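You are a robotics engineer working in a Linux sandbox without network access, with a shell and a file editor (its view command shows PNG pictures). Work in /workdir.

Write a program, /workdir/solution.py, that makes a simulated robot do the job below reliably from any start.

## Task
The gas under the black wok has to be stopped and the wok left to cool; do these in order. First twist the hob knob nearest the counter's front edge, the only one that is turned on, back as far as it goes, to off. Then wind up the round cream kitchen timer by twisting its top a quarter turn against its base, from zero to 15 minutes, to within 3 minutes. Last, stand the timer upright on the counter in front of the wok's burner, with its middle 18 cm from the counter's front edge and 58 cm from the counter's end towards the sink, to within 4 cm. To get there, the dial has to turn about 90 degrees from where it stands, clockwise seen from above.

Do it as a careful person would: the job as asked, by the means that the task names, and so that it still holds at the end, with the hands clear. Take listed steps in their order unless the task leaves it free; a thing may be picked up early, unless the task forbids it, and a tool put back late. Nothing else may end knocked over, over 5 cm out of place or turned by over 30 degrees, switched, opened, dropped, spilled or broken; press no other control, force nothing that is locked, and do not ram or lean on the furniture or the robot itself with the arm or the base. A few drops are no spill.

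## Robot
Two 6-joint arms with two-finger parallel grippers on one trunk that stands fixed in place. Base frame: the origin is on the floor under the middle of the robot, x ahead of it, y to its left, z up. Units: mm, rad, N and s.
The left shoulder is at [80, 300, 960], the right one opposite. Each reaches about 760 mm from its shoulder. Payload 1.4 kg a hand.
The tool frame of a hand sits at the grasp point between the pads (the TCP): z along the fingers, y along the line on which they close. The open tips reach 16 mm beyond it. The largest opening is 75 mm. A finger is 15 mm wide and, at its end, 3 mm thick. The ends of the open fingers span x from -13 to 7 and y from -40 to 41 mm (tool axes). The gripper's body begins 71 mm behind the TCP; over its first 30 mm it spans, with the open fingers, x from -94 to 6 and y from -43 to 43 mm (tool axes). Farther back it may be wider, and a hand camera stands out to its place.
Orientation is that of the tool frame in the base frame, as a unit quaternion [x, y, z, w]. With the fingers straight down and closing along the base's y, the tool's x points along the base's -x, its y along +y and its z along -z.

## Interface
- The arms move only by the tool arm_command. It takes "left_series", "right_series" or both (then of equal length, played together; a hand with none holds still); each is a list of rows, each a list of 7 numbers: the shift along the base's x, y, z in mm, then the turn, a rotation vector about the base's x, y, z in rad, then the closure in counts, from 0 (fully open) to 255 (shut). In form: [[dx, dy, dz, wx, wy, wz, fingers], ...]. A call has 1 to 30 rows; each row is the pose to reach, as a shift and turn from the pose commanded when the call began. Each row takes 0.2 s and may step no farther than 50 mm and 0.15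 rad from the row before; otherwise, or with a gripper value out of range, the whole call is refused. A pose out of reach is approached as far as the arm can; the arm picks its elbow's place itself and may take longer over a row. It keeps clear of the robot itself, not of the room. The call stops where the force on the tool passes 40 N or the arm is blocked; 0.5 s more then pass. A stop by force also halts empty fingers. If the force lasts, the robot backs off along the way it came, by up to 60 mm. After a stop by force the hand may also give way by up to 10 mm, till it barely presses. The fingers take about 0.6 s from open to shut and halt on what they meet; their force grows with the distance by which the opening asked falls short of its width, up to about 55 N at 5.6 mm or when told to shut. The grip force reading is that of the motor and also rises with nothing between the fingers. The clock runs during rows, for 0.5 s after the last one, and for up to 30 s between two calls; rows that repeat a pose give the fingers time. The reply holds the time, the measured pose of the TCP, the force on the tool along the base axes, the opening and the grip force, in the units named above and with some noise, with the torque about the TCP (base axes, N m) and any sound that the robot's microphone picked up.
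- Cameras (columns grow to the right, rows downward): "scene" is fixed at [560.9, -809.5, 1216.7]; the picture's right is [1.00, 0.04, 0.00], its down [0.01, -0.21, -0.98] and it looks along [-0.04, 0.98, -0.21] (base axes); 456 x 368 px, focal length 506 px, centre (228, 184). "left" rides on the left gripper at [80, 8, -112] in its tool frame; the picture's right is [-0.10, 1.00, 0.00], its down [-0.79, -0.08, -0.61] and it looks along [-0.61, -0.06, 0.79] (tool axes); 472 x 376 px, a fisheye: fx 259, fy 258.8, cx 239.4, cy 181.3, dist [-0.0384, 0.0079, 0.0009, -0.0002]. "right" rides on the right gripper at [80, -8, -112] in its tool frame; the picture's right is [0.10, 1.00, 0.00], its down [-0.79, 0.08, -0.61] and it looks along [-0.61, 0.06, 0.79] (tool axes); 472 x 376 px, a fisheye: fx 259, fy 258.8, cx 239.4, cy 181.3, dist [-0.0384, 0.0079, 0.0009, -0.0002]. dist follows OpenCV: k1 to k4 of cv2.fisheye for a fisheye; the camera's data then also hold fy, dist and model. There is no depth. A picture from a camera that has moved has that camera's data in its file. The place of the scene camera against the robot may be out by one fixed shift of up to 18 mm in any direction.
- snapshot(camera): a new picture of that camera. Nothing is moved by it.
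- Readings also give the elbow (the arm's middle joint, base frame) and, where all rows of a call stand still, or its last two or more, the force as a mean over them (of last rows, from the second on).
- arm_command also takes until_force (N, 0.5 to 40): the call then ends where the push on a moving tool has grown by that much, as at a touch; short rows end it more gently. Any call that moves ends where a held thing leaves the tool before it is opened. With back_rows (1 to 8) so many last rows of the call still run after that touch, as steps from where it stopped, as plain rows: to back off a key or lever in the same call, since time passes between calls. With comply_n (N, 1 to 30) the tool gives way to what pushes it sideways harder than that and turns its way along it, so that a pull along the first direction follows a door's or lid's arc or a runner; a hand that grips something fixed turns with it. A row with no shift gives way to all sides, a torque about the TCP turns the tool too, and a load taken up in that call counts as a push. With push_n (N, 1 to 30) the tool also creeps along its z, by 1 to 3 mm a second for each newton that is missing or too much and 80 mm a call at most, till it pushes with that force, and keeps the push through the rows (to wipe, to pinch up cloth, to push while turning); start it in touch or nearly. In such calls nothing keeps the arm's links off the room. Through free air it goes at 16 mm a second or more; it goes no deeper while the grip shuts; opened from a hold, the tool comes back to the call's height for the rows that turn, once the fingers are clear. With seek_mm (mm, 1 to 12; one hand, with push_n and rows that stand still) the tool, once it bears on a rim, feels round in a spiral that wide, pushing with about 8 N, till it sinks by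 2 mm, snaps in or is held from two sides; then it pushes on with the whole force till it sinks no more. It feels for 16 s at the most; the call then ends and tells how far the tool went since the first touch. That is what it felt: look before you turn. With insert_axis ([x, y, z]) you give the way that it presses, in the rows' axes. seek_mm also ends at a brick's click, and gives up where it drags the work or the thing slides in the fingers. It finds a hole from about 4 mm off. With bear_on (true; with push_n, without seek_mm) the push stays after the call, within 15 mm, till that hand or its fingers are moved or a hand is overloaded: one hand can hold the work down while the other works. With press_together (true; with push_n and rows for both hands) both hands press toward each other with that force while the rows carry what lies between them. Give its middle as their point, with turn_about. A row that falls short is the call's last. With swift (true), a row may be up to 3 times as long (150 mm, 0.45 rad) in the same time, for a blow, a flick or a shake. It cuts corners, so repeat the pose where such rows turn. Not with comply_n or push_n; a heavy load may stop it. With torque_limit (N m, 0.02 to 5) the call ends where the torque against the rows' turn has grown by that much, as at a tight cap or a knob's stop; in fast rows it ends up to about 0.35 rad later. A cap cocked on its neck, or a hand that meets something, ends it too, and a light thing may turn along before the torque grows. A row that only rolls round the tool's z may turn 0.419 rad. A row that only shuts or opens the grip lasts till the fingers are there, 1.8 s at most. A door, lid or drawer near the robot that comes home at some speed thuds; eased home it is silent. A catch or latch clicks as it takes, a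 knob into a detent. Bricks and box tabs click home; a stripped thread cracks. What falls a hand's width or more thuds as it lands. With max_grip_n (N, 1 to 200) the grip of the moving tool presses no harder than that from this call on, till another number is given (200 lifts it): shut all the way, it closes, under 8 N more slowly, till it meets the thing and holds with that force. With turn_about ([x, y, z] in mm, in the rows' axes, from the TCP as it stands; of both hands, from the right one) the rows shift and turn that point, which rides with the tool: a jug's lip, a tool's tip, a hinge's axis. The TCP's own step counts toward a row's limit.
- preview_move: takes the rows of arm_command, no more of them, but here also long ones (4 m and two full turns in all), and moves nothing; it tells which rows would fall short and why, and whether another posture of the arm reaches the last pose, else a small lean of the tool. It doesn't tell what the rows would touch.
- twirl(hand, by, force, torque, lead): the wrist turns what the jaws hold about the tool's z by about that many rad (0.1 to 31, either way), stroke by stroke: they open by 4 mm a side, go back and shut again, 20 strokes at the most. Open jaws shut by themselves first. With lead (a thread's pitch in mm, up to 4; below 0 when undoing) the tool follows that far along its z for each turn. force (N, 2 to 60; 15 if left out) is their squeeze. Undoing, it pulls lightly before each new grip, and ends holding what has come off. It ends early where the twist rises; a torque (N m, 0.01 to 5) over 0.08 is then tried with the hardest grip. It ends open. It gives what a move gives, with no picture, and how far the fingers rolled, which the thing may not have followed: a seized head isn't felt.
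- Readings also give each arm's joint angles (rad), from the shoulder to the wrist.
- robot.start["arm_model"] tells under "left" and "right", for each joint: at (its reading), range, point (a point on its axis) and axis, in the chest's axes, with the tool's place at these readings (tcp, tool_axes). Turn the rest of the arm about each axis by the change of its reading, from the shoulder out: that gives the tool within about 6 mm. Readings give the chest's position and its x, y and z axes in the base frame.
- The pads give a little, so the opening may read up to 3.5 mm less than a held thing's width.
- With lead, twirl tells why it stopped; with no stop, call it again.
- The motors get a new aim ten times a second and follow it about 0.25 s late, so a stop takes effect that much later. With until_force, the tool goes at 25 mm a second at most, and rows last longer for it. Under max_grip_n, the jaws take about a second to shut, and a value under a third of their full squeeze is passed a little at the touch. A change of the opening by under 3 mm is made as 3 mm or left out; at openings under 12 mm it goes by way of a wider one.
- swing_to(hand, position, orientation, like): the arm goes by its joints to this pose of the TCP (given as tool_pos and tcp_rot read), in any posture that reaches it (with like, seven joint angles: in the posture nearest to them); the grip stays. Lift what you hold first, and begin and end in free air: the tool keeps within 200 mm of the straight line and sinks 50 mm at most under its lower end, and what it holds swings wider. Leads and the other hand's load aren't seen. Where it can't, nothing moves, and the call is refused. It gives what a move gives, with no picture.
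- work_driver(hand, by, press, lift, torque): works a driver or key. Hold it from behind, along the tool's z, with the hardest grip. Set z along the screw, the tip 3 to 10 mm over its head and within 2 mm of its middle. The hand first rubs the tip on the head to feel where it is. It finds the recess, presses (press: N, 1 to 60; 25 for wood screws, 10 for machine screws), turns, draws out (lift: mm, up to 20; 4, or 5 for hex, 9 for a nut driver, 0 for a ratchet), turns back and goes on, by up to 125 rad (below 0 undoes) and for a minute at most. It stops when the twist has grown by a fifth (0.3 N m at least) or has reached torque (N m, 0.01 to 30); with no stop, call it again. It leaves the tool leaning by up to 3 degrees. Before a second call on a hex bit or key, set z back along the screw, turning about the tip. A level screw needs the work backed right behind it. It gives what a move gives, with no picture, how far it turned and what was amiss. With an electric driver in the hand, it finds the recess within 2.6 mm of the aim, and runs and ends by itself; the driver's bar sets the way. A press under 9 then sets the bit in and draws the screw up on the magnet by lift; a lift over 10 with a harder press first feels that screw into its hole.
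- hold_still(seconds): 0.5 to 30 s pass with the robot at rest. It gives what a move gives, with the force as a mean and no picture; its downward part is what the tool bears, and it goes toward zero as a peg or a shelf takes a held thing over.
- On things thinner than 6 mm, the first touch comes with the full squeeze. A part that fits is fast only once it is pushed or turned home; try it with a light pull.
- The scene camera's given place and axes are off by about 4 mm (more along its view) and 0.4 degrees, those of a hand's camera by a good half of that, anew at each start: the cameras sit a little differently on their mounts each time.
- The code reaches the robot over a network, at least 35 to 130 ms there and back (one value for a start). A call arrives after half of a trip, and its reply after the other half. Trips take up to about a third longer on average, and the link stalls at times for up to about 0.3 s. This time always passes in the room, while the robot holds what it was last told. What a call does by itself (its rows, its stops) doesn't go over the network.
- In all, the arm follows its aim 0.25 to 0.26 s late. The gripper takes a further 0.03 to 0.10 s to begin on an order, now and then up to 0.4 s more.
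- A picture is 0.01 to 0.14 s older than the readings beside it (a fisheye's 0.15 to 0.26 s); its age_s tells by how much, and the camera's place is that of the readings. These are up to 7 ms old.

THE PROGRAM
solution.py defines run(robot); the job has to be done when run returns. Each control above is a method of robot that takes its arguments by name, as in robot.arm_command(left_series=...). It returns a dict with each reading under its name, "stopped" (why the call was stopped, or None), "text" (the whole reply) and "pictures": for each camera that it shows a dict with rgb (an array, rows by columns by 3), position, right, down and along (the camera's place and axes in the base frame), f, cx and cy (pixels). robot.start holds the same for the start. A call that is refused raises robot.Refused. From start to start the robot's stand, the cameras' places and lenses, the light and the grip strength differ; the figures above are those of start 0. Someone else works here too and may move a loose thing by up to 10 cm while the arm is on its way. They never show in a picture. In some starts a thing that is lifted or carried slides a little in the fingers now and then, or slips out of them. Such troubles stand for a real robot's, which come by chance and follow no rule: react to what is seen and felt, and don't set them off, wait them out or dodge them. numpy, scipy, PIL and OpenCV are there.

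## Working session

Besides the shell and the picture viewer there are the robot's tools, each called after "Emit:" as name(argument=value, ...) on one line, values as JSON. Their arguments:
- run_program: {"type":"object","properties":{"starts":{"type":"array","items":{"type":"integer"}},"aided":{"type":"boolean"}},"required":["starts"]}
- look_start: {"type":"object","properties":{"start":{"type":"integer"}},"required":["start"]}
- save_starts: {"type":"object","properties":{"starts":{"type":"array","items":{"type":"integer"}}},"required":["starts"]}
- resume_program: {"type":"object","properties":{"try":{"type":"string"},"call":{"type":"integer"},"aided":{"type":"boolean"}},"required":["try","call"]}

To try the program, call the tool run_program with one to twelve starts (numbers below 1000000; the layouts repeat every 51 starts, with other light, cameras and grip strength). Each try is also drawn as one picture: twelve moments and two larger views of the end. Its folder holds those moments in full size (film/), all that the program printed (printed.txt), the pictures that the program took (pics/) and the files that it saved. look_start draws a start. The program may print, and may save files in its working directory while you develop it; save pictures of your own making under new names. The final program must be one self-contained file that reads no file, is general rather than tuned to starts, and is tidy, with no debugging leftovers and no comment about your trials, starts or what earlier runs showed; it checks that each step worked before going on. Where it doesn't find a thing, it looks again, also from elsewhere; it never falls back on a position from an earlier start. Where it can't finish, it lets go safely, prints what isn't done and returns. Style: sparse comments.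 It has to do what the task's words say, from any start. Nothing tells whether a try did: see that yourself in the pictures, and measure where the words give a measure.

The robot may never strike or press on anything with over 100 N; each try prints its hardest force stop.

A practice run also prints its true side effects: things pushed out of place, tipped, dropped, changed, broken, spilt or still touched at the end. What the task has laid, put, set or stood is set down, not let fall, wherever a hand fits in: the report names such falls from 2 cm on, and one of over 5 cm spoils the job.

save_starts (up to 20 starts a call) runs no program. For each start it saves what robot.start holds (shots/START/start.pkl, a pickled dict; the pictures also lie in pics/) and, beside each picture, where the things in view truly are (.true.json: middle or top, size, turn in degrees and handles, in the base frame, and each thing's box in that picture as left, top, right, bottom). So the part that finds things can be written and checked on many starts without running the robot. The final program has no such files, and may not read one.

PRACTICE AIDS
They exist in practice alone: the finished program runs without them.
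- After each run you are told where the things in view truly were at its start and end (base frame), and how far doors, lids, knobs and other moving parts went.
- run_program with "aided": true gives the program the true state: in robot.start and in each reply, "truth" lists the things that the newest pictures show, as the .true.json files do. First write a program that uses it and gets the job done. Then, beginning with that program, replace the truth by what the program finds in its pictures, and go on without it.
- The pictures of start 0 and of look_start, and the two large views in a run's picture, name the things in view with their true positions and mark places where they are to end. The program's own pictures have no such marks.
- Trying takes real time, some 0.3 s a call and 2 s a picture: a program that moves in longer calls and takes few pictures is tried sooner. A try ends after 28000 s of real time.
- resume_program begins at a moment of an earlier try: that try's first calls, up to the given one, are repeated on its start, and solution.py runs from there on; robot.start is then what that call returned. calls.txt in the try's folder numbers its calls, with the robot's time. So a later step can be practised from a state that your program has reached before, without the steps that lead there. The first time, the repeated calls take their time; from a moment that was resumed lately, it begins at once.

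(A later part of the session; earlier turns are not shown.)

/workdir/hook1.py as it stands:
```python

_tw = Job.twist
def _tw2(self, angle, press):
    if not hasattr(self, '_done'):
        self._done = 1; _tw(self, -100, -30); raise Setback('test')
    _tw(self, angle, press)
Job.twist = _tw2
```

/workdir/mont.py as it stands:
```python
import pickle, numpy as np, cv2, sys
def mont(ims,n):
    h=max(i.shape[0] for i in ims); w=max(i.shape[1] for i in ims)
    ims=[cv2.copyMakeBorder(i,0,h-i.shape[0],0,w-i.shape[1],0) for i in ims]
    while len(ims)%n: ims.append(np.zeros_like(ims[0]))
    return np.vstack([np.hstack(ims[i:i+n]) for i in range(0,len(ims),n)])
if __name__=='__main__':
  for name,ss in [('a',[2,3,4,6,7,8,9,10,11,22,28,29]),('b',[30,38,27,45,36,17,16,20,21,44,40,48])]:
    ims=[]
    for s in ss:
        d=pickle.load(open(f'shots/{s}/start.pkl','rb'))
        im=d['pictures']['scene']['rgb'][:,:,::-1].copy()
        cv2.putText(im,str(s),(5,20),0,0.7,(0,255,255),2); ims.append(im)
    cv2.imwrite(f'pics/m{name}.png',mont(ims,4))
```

```bash
cd /workdir && wc main.py dev.py hook1.py && cat main.py
```

```text
  659  3767 30661 main.py
   47   314  2628 dev.py
    7    25   195 hook1.py
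  713  4106 33484 total
"""Turn the gas off, wind the kitchen timer to 15 minutes and stand it in front of the wok.

The right hand works the knob, the left hand the timer. Both are steered by their own cameras:
the knob and the timer are found by fitting their known shapes, and fitted anew as a hand closes in.
Lengths are in mm, angles in degrees unless they are rotation vectors.
"""
from collections import namedtuple

import cv2
import numpy as np
from scipy import ndimage
from scipy.spatial.transform import Rotation

FROM_FRONT, FROM_END = 180, 580
DIAL_AIM, DIAL_RANGE = 97, (80, 103)  # the dial runs back while the timer is being placed
HOB_THICKNESS = 6
SEAM, BAND_TOP = 34.5, 50.5
BASE_GRIP, TOP_GRIP = 28, 61  # heights of the hand over the timer's foot
BOLD_TICKS = [2, 5, 6, 9, 10, 13, 14]  # the minute marks that stand out in each quarter of the dial
SIDE_ANGLES = np.arange(-62, 62.1, 0.5)
UP = np.array([0.0, 0.0, 1.0])

# The open gripper in the left hand's picture, in pixels from the centre; mirrored for the right.
GRIPPER = np.array([(90, 200), (135, 150), (182, 80), (158, 30), (118, -10), (72, -48), (56, -48),
                    (56, 72), (-14, 80), (-14, 104), (-48, 104), (-48, -36), (-76, -36), (-168, 72),
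                    (-168, 88), (-120, 150), (-60, 200)])

# Poses to look from: place of the hand, heading, tilt.
RIGHT_LOOKOUTS = [((400, -280, 1120), 0, 35), ((420, -240, 1110), -8, 38), ((370, -310, 1130), 8, 42)]
EDGE_LOOKOUTS = [((440, 180, 1060), -65, 28), ((440, 240, 1080), -75, 30), ((470, 280, 1090), -60, 25)]
LEFT_LOOKOUTS = [((380, 190, 1130), -45, 40), ((330, 250, 1090), -10, 38), ((350, 100, 1110), -25, 42)]
REST = {"left": ((330, 300, 1050), -10, 25), "right": ((300, -340, 1050), 0, 20)}


class Setback(Exception):
    """A step went wrong and may be tried again."""


class Unfinished(Exception):
    """The job cannot go on."""


def unit(v):
    return v / (np.linalg.norm(v, axis=-1, keepdims=True) + 1e-12)


def turn(rotvec):
    return Rotation.from_rotvec(rotvec).as_matrix()


def radial(angle):
    return np.stack([np.cos(angle), np.sin(angle), np.zeros_like(angle)], -1)


def soft(x, scale):
    return x / (np.abs(x) + scale)


def pointing(heading, tilt):
    """Tool axes for fingers that lean from straight down towards the heading and close level."""
    return Rotation.from_euler("ZY", [heading, 180 - tilt], degrees=True).as_matrix()


def sample(image, pixels):
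    count = pixels.size // 2
    padded = np.zeros((-(-count // 1024) * 1024, 2), np.float32)
    padded[:count] = pixels.reshape(-1, 2)
    values = cv2.remap(image, padded.reshape(-1, 1024, 2), None, cv2.INTER_LINEAR)
    return values.reshape(len(padded), -1)[:count].reshape(pixels.shape[:-1] + image.shape[2:])


class View:
    """A hand camera's picture. Its tones are log brightness, warmth, purple and 'not hidden'."""

    def __init__(self, picture, side):
        self.rgb = np.asarray(picture["rgb"], np.float32)
        self.pos = np.array(picture["position"], float)
        self.axes = Rotation.from_matrix(np.transpose([picture[k] for k in ("right", "down", "along")])).as_matrix()
        self.focal = np.array([picture["f"], picture["fy"]])
        self.centre = np.array([picture["cx"], picture["cy"]])
        self.lens = np.r_[np.array(picture["dist"])[::-1], 1]
        self.free = np.zeros(self.rgb.shape[:2], np.float32)
        cv2.circle(self.free, [int(c) for c in self.centre], 262, 1, -1)
        gripper = GRIPPER * [1 if side == "left" else -1, 1] + self.centre
        cv2.fillPoly(self.free, [gripper.astype(np.int32)], 0)
        self.free[:2] = self.free[-2:] = self.free[:, :2] = self.free[:, -2:] = 0
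        mix = np.float32([[1 / 3, 1, 0.5], [1 / 3, 0, -1], [1 / 3, -1, 0.5]])
        tones = np.log(cv2.GaussianBlur(self.rgb, (0, 0), 0.6) + 10) @ mix
        self.tones = np.dstack([tones[..., 0], cv2.GaussianBlur(tones[..., 1:], (0, 0), 0.8), self.free])

    def pixel(self, points):
        local = (points - self.pos) @ self.axes
        off_axis = np.hypot(local[..., 0], local[..., 1]) + 1e-9
        angle = np.arctan2(off_axis, local[..., 2])
        bent = angle * np.polyval(self.lens, angle * angle)
        return local[..., :2] * (bent / off_axis)[..., None] * self.focal + self.centre

    def ray(self, pixels):
        flat = (pixels - self.centre) / self.focal
        angle = bent = np.hypot(flat[..., 0], flat[..., 1])[..., None] + 1e-9
        for _ in range(6):
            angle = bent / np.polyval(self.lens, angle * angle)
        return np.concatenate([flat * np.sin(angle) / bent, np.cos(angle)], -1) @ self.axes.T

    def at(self, points):
        return sample(self.tones, self.pixel(points))

    def line_votes(self, turns):
        """How well the picture's straight lines follow the room's axes under each small turn."""
        grey = cv2.GaussianBlur(self.tones[..., 0], (0, 0), 0.8)
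        slopes = [cv2.Sobel(grey, -1, 1, 0) / 8, cv2.Sobel(grey, -1, 0, 1) / 8]
        edges = cv2.Canny(*[(s * 2000).astype(np.int16) for s in slopes], 20, 40, L2gradient=True)
        row, col = np.nonzero(edges * self.free)
        pixels, slope = np.c_[col, row], np.dstack(slopes)[row, col]
        strength = np.minimum(np.linalg.norm(slope, axis=1) / 0.04, 1)
        rays = self.ray(pixels)
        across = unit(self.ray(pixels + unit(slope)) - rays)
        count, bins = len(turns), 2520
        votes = np.zeros((count,) * 3)
        for a, b, c in ((0, 1, 2), (1, 2, 0), (2, 0, 1)):
            fit = (across * unit(np.cross(np.eye(3)[a], rays))).sum(1)
            keep = (np.abs(fit) > 0.95) & (np.abs(rays[:, a]) < 0.96)
            ray, weight = rays[keep], np.tile((np.sign(fit) * strength)[keep], count)
            sharpness = np.zeros((count, count))
            for i, about_b in enumerate(turns):
                angle = np.arctan2(ray[:, c] - about_b * ray[:, a], ray[:, b] + turns[:, None] * ray[:, a])
                cell = ((angle + np.pi) * 400).astype(int) + bins * np.arange(count)[:, None]
                fan = np.bincount(cell.ravel(), weight, bins * count).reshape(count, bins).astype(float)
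                sharpness[i] = (cv2.GaussianBlur(fan, (7, 1), 1.0) ** 2).sum(1)
            votes += np.moveaxis(sharpness[None], (0, 1, 2), (a, b, c)) / np.sqrt(np.median(sharpness) + 1)
        return ndimage.gaussian_filter(votes, 0.7)


# An upright round thing: both rims as (radius, height, rounding), and how a fit of it is scored.
Shape = namedtuple("Shape", "bottom top score")


def facing(view, feet, radius):
    to = view.pos - feet
    half = np.arccos(np.minimum(radius / np.hypot(to[:, :1], to[:, 1:2]), 0.99))
    return np.arctan2(to[:, 1:2], to[:, :1]), half


def outline(view, feet, shape):
    """Points and outward normals of the silhouette's top, bottom and two sides, for each foot."""
    face, half = facing(view, feet, shape.bottom[0])
    spread = np.linspace(-1, 1, 15)
    parts = []
    for (radius, height, rounding), sign in ((shape.top, 1), (shape.bottom, -1)):
        height = height - sign * rounding
        far_side = (view.pos[2] - feet[:, 2:] - height) * sign > 0
        angle = np.where(far_side, face + np.pi + (np.pi - half) * spread, face + half * spread)
        rim = feet[:, None] + (radius - rounding) * radial(angle) + height * UP
        normal = unit(np.cross(radial(angle + np.pi / 2), rim - view.pos))
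        normal *= np.sign((normal * (radial(angle) + sign * UP)).sum(-1, keepdims=True))
        parts.append((rim + rounding * normal, normal))
    radii = np.linspace(shape.bottom[0], shape.top[0], 8)[:, None]
    heights = np.linspace(shape.bottom[2] + 3, shape.top[1] - shape.top[2] - 3, 8)[:, None]
    for side in (-1, 1):
        normal = radial(face + side * half)
        parts.append((feet[:, None] + radii * normal + heights * UP, normal))
    return parts


def arc(view, feet, radius, height, count=15, share=0.8):
    """Points on the near side of a level ring, and the way up from them as the camera sees it."""
    face, half = facing(view, feet, radius)
    angle = face + half * share * np.linspace(-1, 1, count)
    points = feet[:, None] + radius * radial(angle) + height * UP
    upward = unit(np.cross(radial(angle + np.pi / 2), points - view.pos))
    return points, upward * np.sign(upward[..., 2:])


def seen_mean(values, tones, doubt=1.5):
    return (values * tones[..., 3]).sum(1) / (tones[..., 3].sum(1) + doubt)


def edge_strength(view, part, gap, contrast):
    points, normal = part
    inner, outer = view.at(points - gap * normal), view.at(points + gap * normal)
    return seen_mean(contrast(inner, outer), np.minimum(inner, outer))


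def knob_score(view, feet, gap):
    """A plain dark body on a plain lighter ground."""
    parts = outline(view, feet, KNOB)
    ground = np.concatenate([view.at(points + (gap + 4) * normal) for points, normal in parts[1:]], 1)
    body = np.concatenate([view.at(arc(view, feet, 17, z, 5, 0.55)[0]) for z in (7, 13, 19)], 1)[..., 0]
    level = ground[..., 0].mean(1, keepdims=True)

    def darker(inner, outer):
        return soft(np.exp(outer[..., 0] - level) - np.exp(inner[..., 0] - level), 0.2)

    top, bottom, left, right = [edge_strength(view, part, gap, darker) for part in parts]
    return (0.6 * top + bottom + 1.5 * np.minimum(left, right) + 0.5 * soft(level[:, 0] - body.mean(1), 0.5)
            - 0.7 * soft(ground[..., 0].std(1), 0.3) - 0.3 * soft(body.std(1), 0.2) - ground[..., 1].std(1))


def timer_score(view, feet, gap):
    """A pale cap, a white band and a dark seam over a smooth base."""

    def differs(inner, outer):
        return soft(np.linalg.norm((inner - outer)[..., :3] * [1, 1.5, 1.5], axis=-1), 0.2)

    def around(height):
        points, upward = arc(view, feet, 31, height)
        return [view.at(points + step * max(gap, 1.5) * upward) for step in (1, 0, -1)]

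    def paleness(tones):
        return seen_mean(tones[..., 0] - np.abs(tones[..., 1]), tones, 1e-3)

    parts = outline(view, feet, TIMER)
    top, bottom, left, right = [edge_strength(view, part, gap, differs) for part in parts]
    band, seam, base = around(SEAM)
    cap, _, band_top = around(BAND_TOP)
    wall = np.stack([view.at(arc(view, feet, 31, z, 9)[0])[..., 0] for z in (8, 15, 22, 29)], 1)
    cap_ring = view.at(arc(view, feet, 31, 56)[0])[..., 0]
    lid = view.at(feet[:, None] + 16 * radial(np.arange(7) * 0.9) + TIMER.top[1] * UP)
    ground = np.concatenate([view.at(points + 10 * normal) for points, normal in parts[2:]], 1)
    return (1.2 * top + 0.3 * bottom + 1.3 * np.sqrt(left * right)
            + 0.7 * soft(paleness(lid) - paleness(ground), 0.5) * lid[..., 3].mean(1) * ground[..., 3].max(1)
            + 1.1 * seen_mean(soft((np.minimum(band, base) - seam)[..., 0], 0.1), base)
            + 0.8 * seen_mean(soft((band - base)[..., 0], 0.2), base)
            + 0.2 * seen_mean(soft((base - band)[..., 1], 0.08), base)
            + 0.5 * seen_mean(soft((cap - band_top)[..., 1], 0.05), cap)
            - 0.4 * soft(np.abs(np.diff(cap_ring, 2)), 0.05).mean(1)
            - 1.6 * soft(np.abs(np.diff(wall, axis=1)), 0.1).mean((1, 2))
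            - 0.8 * (1 - seam[..., 3].mean(1)))


KNOB = Shape((17.5, 0, 2), (17, 26.5, 1), knob_score)
TIMER = Shape((31, 0, 5), (31, 61.5, 8), timer_score)


def refine(view, shape, foot):
    radius, middle = shape.bottom[0], shape.top[1] / 2 * UP
    cube = np.stack(np.meshgrid(*[np.arange(-2, 3)] * 3), -1).reshape(-1, 3)
    for scale in (0.08, 0.05, 0.03, 0.015):
        sight = foot + middle - view.pos
        sideways = unit(np.cross(sight, UP))
        feet = foot + scale * cube @ [0.6 * sight, radius * sideways, radius * np.cross(unit(sight), sideways)]
        scores = shape.score(view, feet, max(scale * radius, 0.9 * np.linalg.norm(sight) / view.focal[0]))
        foot = feet[scores.argmax()]
    return scores.max(), foot


def search(view, shape, low, high, tries, least=1.05, fine=1):
    """Fits of the shape with its foot in the box from low to high, as (score, foot), the best first."""
    radius, middle = shape.bottom[0], shape.top[1] / 2 * UP
    rows, cols = view.free.shape
    feet = []
    nearest = max(np.linalg.norm(np.clip(view.pos - middle, low, high) + middle - view.pos), 3 * radius)
    farthest = nearest + np.linalg.norm(np.subtract(high, low))
    for distance in np.exp(np.arange(np.log(nearest), np.log(farthest), 0.11 / fine ** 1.5)):
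        step = max(1.5, view.focal[0] * radius / distance / 7 / fine)
        pixels = np.stack(np.meshgrid(np.arange(0, cols, step), np.arange(0, rows, step)), -1).reshape(-1, 2)
        some = view.pos + distance * view.ray(pixels[sample(view.free, pixels) > 0.5]) - middle
        aside = np.linalg.norm((some - view.pos)[:, :2], axis=1) > 1.6 * radius
        feet.append(some[((some > low) & (some < high)).all(1) & aside])
    feet = np.concatenate(feet)
    if not len(feet):
        return []
    scores = np.concatenate([shape.score(view, feet[i:i + 3000], radius / 9 / fine ** 0.5) for i in range(0, len(feet), 3000)])
    fits = []
    while len(fits) < tries and np.isfinite(scores.max()):
        foot = feet[scores.argmax()]
        fits.append(refine(view, shape, foot))
        sight = foot + middle - view.pos
        beside = np.linalg.norm(np.cross(feet - foot, unit(sight)), axis=1)
        scores[(beside < 0.4 * radius) & (np.abs((feet - foot) @ sight) < 0.2 * sight @ sight)] = -np.inf
    good = [(score, foot) for score, foot in fits
            if score > least and (np.abs(foot - np.clip(foot, low, high)) < 12).all()]
    return sorted(good, key=lambda fit: -fit[0])


def find_near(view, shape, foot, slack):
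    """A weaker fit is trusted where the thing's place is already well known."""
    box = np.array([slack, slack, 25])
    fits = search(view, shape, foot - box, foot + box, 8, *((0.8, 2) if slack < 50 else (1.0, 1)))
    return fits[0][1] if fits else None


def find_front_knob(view):
    """The foot of the nearest knob that has another one in a row behind it."""
    feet = [foot for _, foot in search(view, KNOB, [450, -450, 870], [1000, -50, 945], 16, 1.1)]
    in_row = [a for a in feet if any(b[0] > a[0] + 70 and abs(b[1] - a[1]) < 15 for b in feet)]
    if not in_row:
        return None
    front = min(foot[0] for foot in in_row)
    return next(foot for foot in in_row if foot[0] < front + 60)


def knob_pointer(view, foot):
    """The heading of the white mark on the knob; when off, it points to the wall."""
    headings = np.arange(-180, 180, 3)
    spokes = foot + np.arange(7, 16)[:, None, None] * radial(np.radians(headings)) + KNOB.top[1] * UP
    return headings[view.at(spokes)[..., 0].mean(0).argmax()]


def flame_burns(view):
    red, green, blue = np.moveaxis(view.rgb, 2, 0)
    row, col = np.nonzero((blue > 120) & (blue > 2.2 * red) & (blue > 1.4 * green))
    over_hob = view.ray(np.c_[col, row])[:, 1] > 0.1
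< truncated lines 309-324 >
...edian(inner), np.ma.median(inner - outer)
    borders = across[(drop > 0.08) & (drop == ndimage.maximum_filter1d(drop, 21)) & (inside > inside.max() - 0.08)]
    return borders[0] if len(borders) else None


def unroll(view, foot, heights):
    """The near side of the timer as a flat strip, with the heading that each column faces."""
    headings = np.degrees(facing(view, foot[None], 31)[0][0]) % 360 + SIDE_ANGLES
    return headings, view.at(foot + 31 * radial(np.radians(headings)) + heights[:, None, None] * UP)


def find_index(view, foot):
    """The heading of the red index on the timer's base, or None if it is out of sight."""
    headings, strip = unroll(view, foot, np.arange(24.5, 32, 0.5))
    red = (strip[..., 1] + strip[..., 2]).mean(0)
    red = ndimage.uniform_filter1d(red - ndimage.median_filter(red, 31), 4) * (np.abs(SIDE_ANGLES) < 52)
    return headings[red.argmax()] if red.max() > 0.15 else None


def read_dial(view, foot, index, expected):
    """The dial's angle, from a match of its numerals and ticks, which repeat only every half turn."""
    angles = np.arange(-15, 165, 0.5)
    match = 0.12 * (np.abs(angles - expected) < 20)
    for rows, marks, period, width in (((43.5, 49.5), [0], 10, 5.0), ((36.5, 40.5), BOLD_TICKS, 15, 1.5)):
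        headings, strip = unroll(view, foot, np.arange(*rows, 0.5))
        shade = strip[..., 0].mean(0)
        ink = np.minimum(ndimage.grey_closing(shade, int(10 * width)) - shade, 0.4)
        weight = np.cos(np.radians(SIDE_ANGLES) * 1.45)
        ink = unit((ink - np.average(ink, weights=weight)) * weight)
        minutes = (headings - index + angles[:, None]) / 6
        apart = np.abs((minutes[..., None] - marks + period / 2) % period - period / 2).min(-1)
        match = match + unit(np.exp(-0.5 * (6 * apart / width) ** 2)) @ ink
    return angles[match.argmax()]


class Hand:
    def __init__(self, robot, side):
        self.robot, self.side = robot, side
        self.yaw_axis = np.array([60.0, 300.0 if side == "left" else -300.0])
        self.closure = 0
        self.votes = np.zeros((33, 33, 33))
        self.skew = np.eye(3)  # from the tool's axes as read to its true ones
        self.note(robot.start)

    def note(self, reply):
        self.pos = np.array(reply[self.side + "_tool_pos"], float)
        self.rot = Rotation.from_quat(reply[self.side + "_tcp_rot"]).as_matrix()
        self.width = reply[self.side + "_grip_width"]

    def bearing(self, place):
        """Heading and distance of a place from this arm's root."""
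        x, y = place[:2] - self.yaw_axis
        return np.degrees(np.arctan2(y, x)), np.hypot(x, y)

    def move(self, shift=(0, 0, 0), spin=(0, 0, 0), step=25, spin_step=0.12, **options):
        count = int(np.clip(np.ceil(max(np.linalg.norm(shift) / step, np.linalg.norm(spin) / spin_step)), 1, 29))
        rows = [(np.r_[shift, spin] * min(i / count, 1)).tolist() + [self.closure] for i in range(1, count + 2)]
        reply = self.robot.arm_command(**{self.side + "_series": rows}, **options)
        self.note(reply)
        return reply["stopped"]

    def go(self, pos, rot, step=25, within=2.0):
        """The joints are soft, so what is still missing is asked for again."""
        for _ in range(3):
            stopped = self.move(pos - self.pos, Rotation.from_matrix(rot @ self.rot.T).as_rotvec(), step)
            miss = np.linalg.norm(pos - self.pos)
            if stopped or miss > 30:
                raise Setback(f"the {self.side} hand was held up")
            if miss < within:
                break

    def visit(self, place, heading, tilt):
        self.go(np.array(place, float), pointing(heading, tilt), 30, 15)

    def grip(self, closure, **options):
        self.closure = closure
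        self.move(**options)

    def rise(self):
        """Let go and draw back from the counter."""
        self.grip(0)
        if self.pos[2] < 1015:
            self.move(-self.rot[:, 2] * min(110, (1030 - self.pos[2]) / max(-self.rot[2, 2], 0.3)), step=15)

    def look(self):
        """A picture, with the camera's axes set right by the straight lines of the room."""
        view = View(self.robot.snapshot(camera=self.side)["pictures"][self.side], self.side)
        turns = np.radians(np.linspace(-8, 8, 33))
        self.votes = view.line_votes(turns) + 0.7 * ndimage.gaussian_filter(self.votes, 2)
        self.skew = turn(turns[np.array(np.unravel_index(self.votes.argmax(), self.votes.shape))])
        view.axes, view.pos = self.skew @ view.axes, self.pos + self.skew @ (view.pos - self.pos)
        return view

    def look_for(self, finder, lookouts):
        for lookout in lookouts:
            self.visit(*lookout)
            found = finder(self.look())
            if found is not None:
                return found
        return None

    def measure(self, finder, lookouts):
        """A length on which two views agree."""
        values = []
        for lookout in 2 * lookouts:
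            value = self.look_for(finder, [lookout])
            if value is not None:
                for other in values:
                    if abs(value - other) < 15:
                        return (value + other) / 2
                values.append(value)
        raise Unfinished("an edge of the counter was not found")

    def close_in(self, shape, foot, offset, rot, slack=25, step=15):
        """Go to an offset from a thing and look, until it is where it was thought to be."""
        for _ in range(3):
            self.go(foot + offset, rot, step)
            view = self.look()
            before, foot = foot, find_near(view, shape, foot, slack)
            if foot is None:
                raise Setback("it was lost from sight")
            if np.linalg.norm(foot - before) < 8:
                return (2 * foot + before) / 3, view
        return foot, view


class Job:
    def __init__(self, robot):
        self.left, self.right = Hand(robot, "left"), Hand(robot, "right")
        self.knob = self.timer = self.front = self.end = self.height = None
        self.dial = 0
        self.lookouts = LEFT_LOOKOUTS
        self.open_steps = ["turn the gas off", "wind the timer", "stand the timer in its place"]

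    def work(self):
        for hand in (self.left, self.right):
            hand.go(np.r_[hand.pos[:2], 1030], pointing(0, 0), within=15)
        self.stop_gas()
        self.measure_counter()
        self.set_timer()

    def stop_gas(self):
        hand = self.right
        for _ in range(4):
            try:
                if self.knob is None:
                    self.knob = hand.look_for(find_front_knob, RIGHT_LOOKOUTS)
                if self.knob is None:
                    raise Unfinished("no row of knobs is in sight")
                self.view_knob()
                turned = self.turn_knob()
                hand.rise()
                view = self.view_knob()
                if not flame_burns(view) and (abs(knob_pointer(view, self.knob)) < 14 or turned < 10):
                    self.open_steps.pop(0)
                    return
            except Setback as setback:
                print("knob:", setback)
                hand.rise()
                self.knob = None
        raise Unfinished("the knob could not be brought to its stop")

    def view_knob(self):
        self.right.visit(self.knob + [-170, -25, 150], 5, 34)
        view = self.right.look()
        self.knob = find_front_knob(view)
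        if self.knob is None:
            raise Setback("it was lost from sight")
        return view

    def turn_knob(self):
        """Strokes anticlockwise until a fresh grip gains nothing more; returns the angle turned."""
        hand, hold = self.right, 25 * UP
        rot = pointing(11, np.interp(hand.bearing(self.knob)[1], [600, 675], [45, 56]))
        for standoff in (90, 40, 0):
            self.knob, _ = hand.close_in(KNOB, self.knob, hold - standoff * rot[:, 2], rot)
        self.height = self.knob[2] - HOB_THICKNESS
        turned = 0
        for _ in range(12):
            hand.go(self.knob + hold, rot, 10, 3.5)
            hand.grip(255, max_grip_n=20)
            if not 30 < hand.width < 39:
                raise Setback("the fingers missed it")
            before = hand.rot
            stalled = hand.move(spin=np.radians(22) * UP, spin_step=0.053, torque_limit=0.25)
            gained = Rotation.from_matrix(hand.rot @ before.T).as_rotvec(degrees=True)[2]
            turned += gained
            hand.grip(0)
            if stalled and gained < 6:
                return turned
        raise Setback("no stop was felt")

    def measure_counter(self):
        def end(view):
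            return find_border(view, 1, self.knob[0] + np.arange(-120, 200, 4), self.height)

        def front(view):
            return find_border(view, 0, view.pos[1] - np.arange(80, 330, 4), self.height)

        self.end = self.right.measure(end, RIGHT_LOOKOUTS)
        self.right.visit(*REST["right"])
        self.front = self.left.measure(front, EDGE_LOOKOUTS)

    def locate_timer(self):
        def finder(view):
            fits = search(view, TIMER, [self.front, self.end, self.height - 25],
                          [self.front + 310, self.end + 750, self.height + 25], 12)
            return fits[0][1] if fits else None

        self.timer = self.left.look_for(finder, self.lookouts)
        self.lookouts = self.lookouts[1:] + self.lookouts[:1]
        if self.timer is None:
            self.timer = self.right.look_for(finder, RIGHT_LOOKOUTS)
            self.right.visit(*REST["right"])
        if self.timer is None:
            raise Unfinished("the timer is not in sight")

    def set_timer(self):
        """Look at the timer and do what it needs next, until it is both wound and in its place."""
        goal = np.array([self.front + FROM_FRONT, self.end + FROM_END])
        bench = goal - [90, 0]  # clear of the wok, and near enough for a grip from above
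        for _ in range(16):
            try:
                if self.timer is None:
                    self.locate_timer()
                rot, reading = self.face_timer()
                placed = np.linalg.norm(self.timer[:2] - goal) < 15
                wound = reading is not None and DIAL_RANGE[0] + (0 if placed else 4) < reading < DIAL_RANGE[1]
                self.open_steps = ["wind the timer"] * (not wound) + ["stand the timer in its place"]
                if wound and placed:
                    self.open_steps = []
                    return
                if wound:
                    self.carry(rot, goal)
                elif np.linalg.norm(self.timer[:2] - bench) > 28:
                    self.carry(rot, bench)
                elif reading is None:
                    self.twist(80, -30)
                else:
                    self.twist(reading - DIAL_AIM, 52)
                    self.dial = DIAL_AIM
            except Setback as setback:
                print("timer:", setback)
                self.left.rise()
                self.timer = None
        raise Unfinished("too many tries with the timer")

    def face_timer(self):
        """Stop just short of the timer's base; returns the hand's axes and what the dial shows, if seen."""
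        hand, hold = self.left, BASE_GRIP * UP
        heading, distance = hand.bearing(self.timer)
        rot = hand.skew.T @ pointing(heading, np.interp(distance, [400, 660], [45, 55]))
        if np.linalg.norm(hand.pos - self.timer - hold + 75 * rot[:, 2]) > 45:
            self.timer, _ = hand.close_in(TIMER, self.timer, hold - 135 * rot[:, 2], rot, 120, 25)
        self.timer, view = hand.close_in(TIMER, self.timer, hold - 75 * rot[:, 2], rot)
        _, foot = refine(view, TIMER, self.timer)
        index = find_index(view, foot)
        if index is None:
            return rot, None
        self.dial = read_dial(view, foot, index, self.dial)
        return rot, self.dial

    def holding(self):
        return 57.5 < self.left.width < 65

    def check_hold(self):
        if not self.holding():
            raise Setback("it is not between the fingers")

    def carry(self, rot, place):
        hand, hold = self.left, BASE_GRIP * UP
        hand.go(self.timer + hold, rot, 10)
        hand.grip(255, max_grip_n=200)
        self.check_hold()
        start = hand.pos
        try:
            self.ferry(rot, place, start[2])
        finally:
            if self.holding() and not self.set_down(start[2]):
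                self.ferry(rot, start[:2], start[2])
                self.set_down(start[2])
        self.check_hold()
        self.timer = hand.pos - hold
        hand.grip(0)
        hand.go(self.timer + hold - 75 * rot[:, 2], rot, 12, 20)

    def ferry(self, rot, place, level):
        """Just clear of the counter, in short legs so that the height stays in check."""
        hand = self.left
        hand.go(np.r_[hand.pos[:2], level + 20], rot, 6, 9)
        legs = int(np.linalg.norm(place - hand.pos[:2]) / 60) + 1
        for stop in np.linspace(hand.pos[:2], place, legs + 1)[1:]:
            self.check_hold()
            hand.go(np.r_[stop, level + 15], rot, 15, 15)
        hand.go(np.r_[place, level + 15], rot, 15, 8)

    def set_down(self, level):
        """Lower the timer until it sinks no more. False if nothing is there to bear it."""
        hand = self.left
        hand.move((level - 4 - hand.pos[2]) * UP, step=5)
        for _ in range(5):
            above = hand.pos[2]
            hand.move(-8 * UP, step=4)
            if not self.holding() or (above - hand.pos[2] < 3 and hand.pos[2] < level + 20):
                return True
        return False

    def twist(self, angle, press):
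        """Turn the timer's top from above: pressed down its base stays, lifted it turns along."""
        hand = self.left
        heading = hand.bearing(self.timer)[0] - angle / 2
        self.timer, _ = hand.close_in(TIMER, self.timer, 115 * UP, hand.skew.T @ pointing(heading, 22), 30)
        rot = hand.skew.T @ pointing(heading, 10)
        self.timer, _ = hand.close_in(TIMER, self.timer, 90 * UP, rot, 20)
        hand.go(self.timer + TOP_GRIP * UP, rot, 8)
        hand.grip(255, max_grip_n=200)
        self.check_hold()
        hand.move(-press * UP, step=6)
        hand.move(spin=np.radians(angle + 2 * np.sign(angle)) * hand.skew.T @ UP, spin_step=0.085)
        hand.move((press - 6) * UP, step=6)
        hand.grip(0)
        hand.move(50 * UP, -0.2 * hand.rot[:, 1], 10)

    def withdraw(self):
        for hand in (self.left, self.right):
            hand.rise()
            try:
                hand.visit(*REST[hand.side])
            except Setback as setback:
                print(setback)


def run(robot):
    job = Job(robot)
    try:
        job.work()
    except (Unfinished, Setback, robot.Refused) as problem:
        print(f"Stopped: {problem}. Not done: {', '.join(job.open_steps)}.")
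    job.withdraw()
    if not job.open_steps:
        print(f"Gas off; the timer stands in its place and shows {job.dial / 6:.1f} minutes.")
```

```bash
cd /workdir && cat dev.py hook1.py sm.py sm2.py lv.py; ls; ls runs
```

```text
# ---- development harness (logging only)
import pickle as _pk, traceback as _tb
np.set_printoptions(precision=1, suppress=True, linewidth=200)
_run, _LOG, _F = run, [], open('detail.txt', 'w')
def _p(*a): print(*a, file=_F, flush=True)
class _Proxy:
    def __init__(s, r):
        s.r, s.start, s.Refused, s.known, s.last = r, r.start, r.Refused, {}, r.start; s.up(r.start)
    def up(s, r):
        for t in r.get('truth', []): s.known[t['name']] = t
    def arm_command(s, **k):
        r = s.r.arm_command(**k); s.last = r; h = 'left' if 'left_series' in k else 'right'; row = k[h + '_series'][-1]
        _p('  t%.0f' % r['t'], h[0], np.array(row[:3]), np.degrees(row[3:6]), row[6], '->', r[h + '_tool_pos'], 'F', r[h + '_wrist_force'], 'w', r[h + '_grip_width'], r['stopped'] or '',
           *[l for l in r['text'].split('\n') if not l.startswith(('left_', 'right_', 'chest', 't:', 'left joints', 'right joints', 'stopped'))])
        return r
    def snapshot(s, camera):
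        r = s.r.snapshot(camera=camera); s.up(r)
        _LOG.append(dict(side=camera, pic=r['pictures'][camera], known=dict(s.known), tcp=s.last[camera + '_tool_pos'], t=s.last['t'], calls=[]))
        a = s.known.get('kitchen timer')
        _p('SNAP', len(_LOG) - 1, camera, a and (a['centre'], a['yaw'], a['tilt']), s.known.get('dial', {}).get('now'), s.known.get('hob front left knob', {}).get('now'))
        return r
def _wrap(name, show):
    f = globals()[name]
    def g(*a, **k):
        out = f(*a, **k); _p('   ', name, show(a, out)); return out
    globals()[name] = g
_search = search
def search(view, shape, low, high, tries, least=1.05, fine=1):
    fits = _search(view, shape, low, high, tries, -9, fine)
    _LOG[-1]['calls'].append(('knob' if shape is KNOB else 'timer', low, high, fits))
    _p('    search', ' | '.join('%.2f %s' % f for f in fits[:4]))
    return [f for f in fits if f[0] > least]
for _n in ('find_front_knob', 'knob_pointer', 'flame_burns', 'find_border', 'find_index', 'read_dial'): _wrap(_n, lambda a, o: o)
_look = Hand.look
def _look2(self):
    v = _look(self); _LOG[-1].update(pos=v.pos, axes=v.axes); _p('    skew', Rotation.from_matrix(self.skew).as_rotvec(degrees=True)); return v
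Hand.look = _look2
def _trace(n):
    f = getattr(Job, n)
    def g(self, *a): _p('==', n, *[x for x in a if np.size(x) < 4]); return f(self, *a)
    setattr(Job, n, g)
for _n in ('view_knob', 'turn_knob', 'measure_counter', 'locate_timer', 'face_timer', 'carry', 'ferry', 'set_down', 'twist', 'withdraw'): _trace(_n)
def run(robot):
    try: _run(_Proxy(robot))
    finally: _pk.dump(_LOG, open('log.pkl', 'wb'))

_tw = Job.twist
def _tw2(self, angle, press):
    if not hasattr(self, '_done'):
        self._done = 1; _tw(self, -100, -30); raise Setback('test')
    _tw(self, angle, press)
Job.twist = _tw2
import sys,glob,re
for d in sorted(glob.glob('runs/%s_*'%sys.argv[1])):
    t=open(d+'/detail.txt').read()
    steps=[l.split()[1] for l in t.split('\n') if l.startswith('== ') and l.split()[1] not in('ferry','set_down','face_timer','withdraw','measure_counter')]
    print(d[5:],' '.join(s[:6] for s in steps),'| B',[None if x=='None' else round(float(x)) for x in re.findall(r'find_border (\S+)',t)],'| D',re.findall(r'read_dial (\S+)',t),'| minscore',min(float(x) for x in re.findall(r'search (\S+)',t) or [0]), open(d+'/printed.txt').read().replace('\n',' / ')[:200].replace('Gas off; the timer stands in its place and shows','OK'))
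import sys,glob,re
for d in sorted(glob.glob('runs/%s*'%sys.argv[1])):
    out=[];s=None
    for l in open(d+'/detail.txt'):
        m=re.match(r'SNAP (\d+) left \(\[(\S+), (\S+), (\S+)\], (\S+), (\S+)\) (\S+)',l)
        if m: s='(%.0f,%.0f y%.0f d%s)'%(float(m[2]),float(m[3]),float(m[5])+90,m[7])
        if 'find_index' in l: out.append(s or '')
        if 'find_index None' in l: out.append('NOIDX')
        if 'read_dial' in l: out.append('r'+l.split()[1])
        if l.startswith('== ') and l.split()[1] in('twist','carry','locate_timer'): out.append(l.split()[1][:5].upper())
        if 'stopped' in l and ' l [' in l: out.append('STOP')
    print(d[5:],' '.join(out))
import sys,pickle,cv2,numpy as np
from mont import mont
ims=[]
for spec in sys.argv[2:]:
    run,ids=spec.split(':'); L=pickle.load(open('runs/%s/log.pkl'%run,'rb'))
    for i in ids.split(','):
        for k in (range(int(i.split('-')[0]),int(i.split('-')[1])+1) if '-' in i else [int(i)]):
            if k>=len(L): continue
            im=L[k]['pic']['rgb'][::-1,::-1,::-1].copy(); cv2.putText(im,'%s %d'%(run[9:],k),(5,20),0,0.6,(0,255,255),2); ims.append(im)
cv2.imwrite('pics/m.png',mont(ims,int(sys.argv[1])))
brute.pkl
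cam.py
detail.txt
dev.py
dials.pkl
dr.py
ds.py
dsl.py
dv.pkl
e1.py
e2.py
e3.py
e4.py
e5.py
e6.py
e7.py
e8.py
gm.py
hook1.py
kin.py
lg.py
lv.py
main.py
main_v1.py
mk.py
mont.py
mrun.py
msn.py
ov.py
per.py
per2.py
pics
runs
shots
sm.py
sm2.py
solution.py
start0
stiff.py
t1.py
t10.py
t11.py
t12.py
t13.py
t14.py
t15.py
t16.py
t17.py
t18.py
t19.py
t2.py
t20.py
t21.py
t22.py
t23.py
t24.py
t25.py
t26.py
t27.py
t3.py
t4.py
t5.py
t6.py
t7.py
t8.py
t9.py
tab.py
tf.pkl
tf2.pkl
tf2_old.pkl
tmpl.pkl
views.pkl
xlib.py
z.py
002_start1
005_start0
006_start0
007_start0
008_start0
009_start3
010_start0
010_start1
010_start2
011_start0
012_start0
013_start1
014_start0
015_start1
016_start10
016_start11
016_start22
016_start28
016_start3
016_start4
016_start6
016_start7
016_start8
016_start9
017_start10
017_start6
017_start7
018_start10
018_start6
018_start7
018_start9
019_start101
019_start102
019_start103
019_start104
019_start105
019_start106
019_start107
019_start108
019_start109
019_start110
020_start102
020_start110
```

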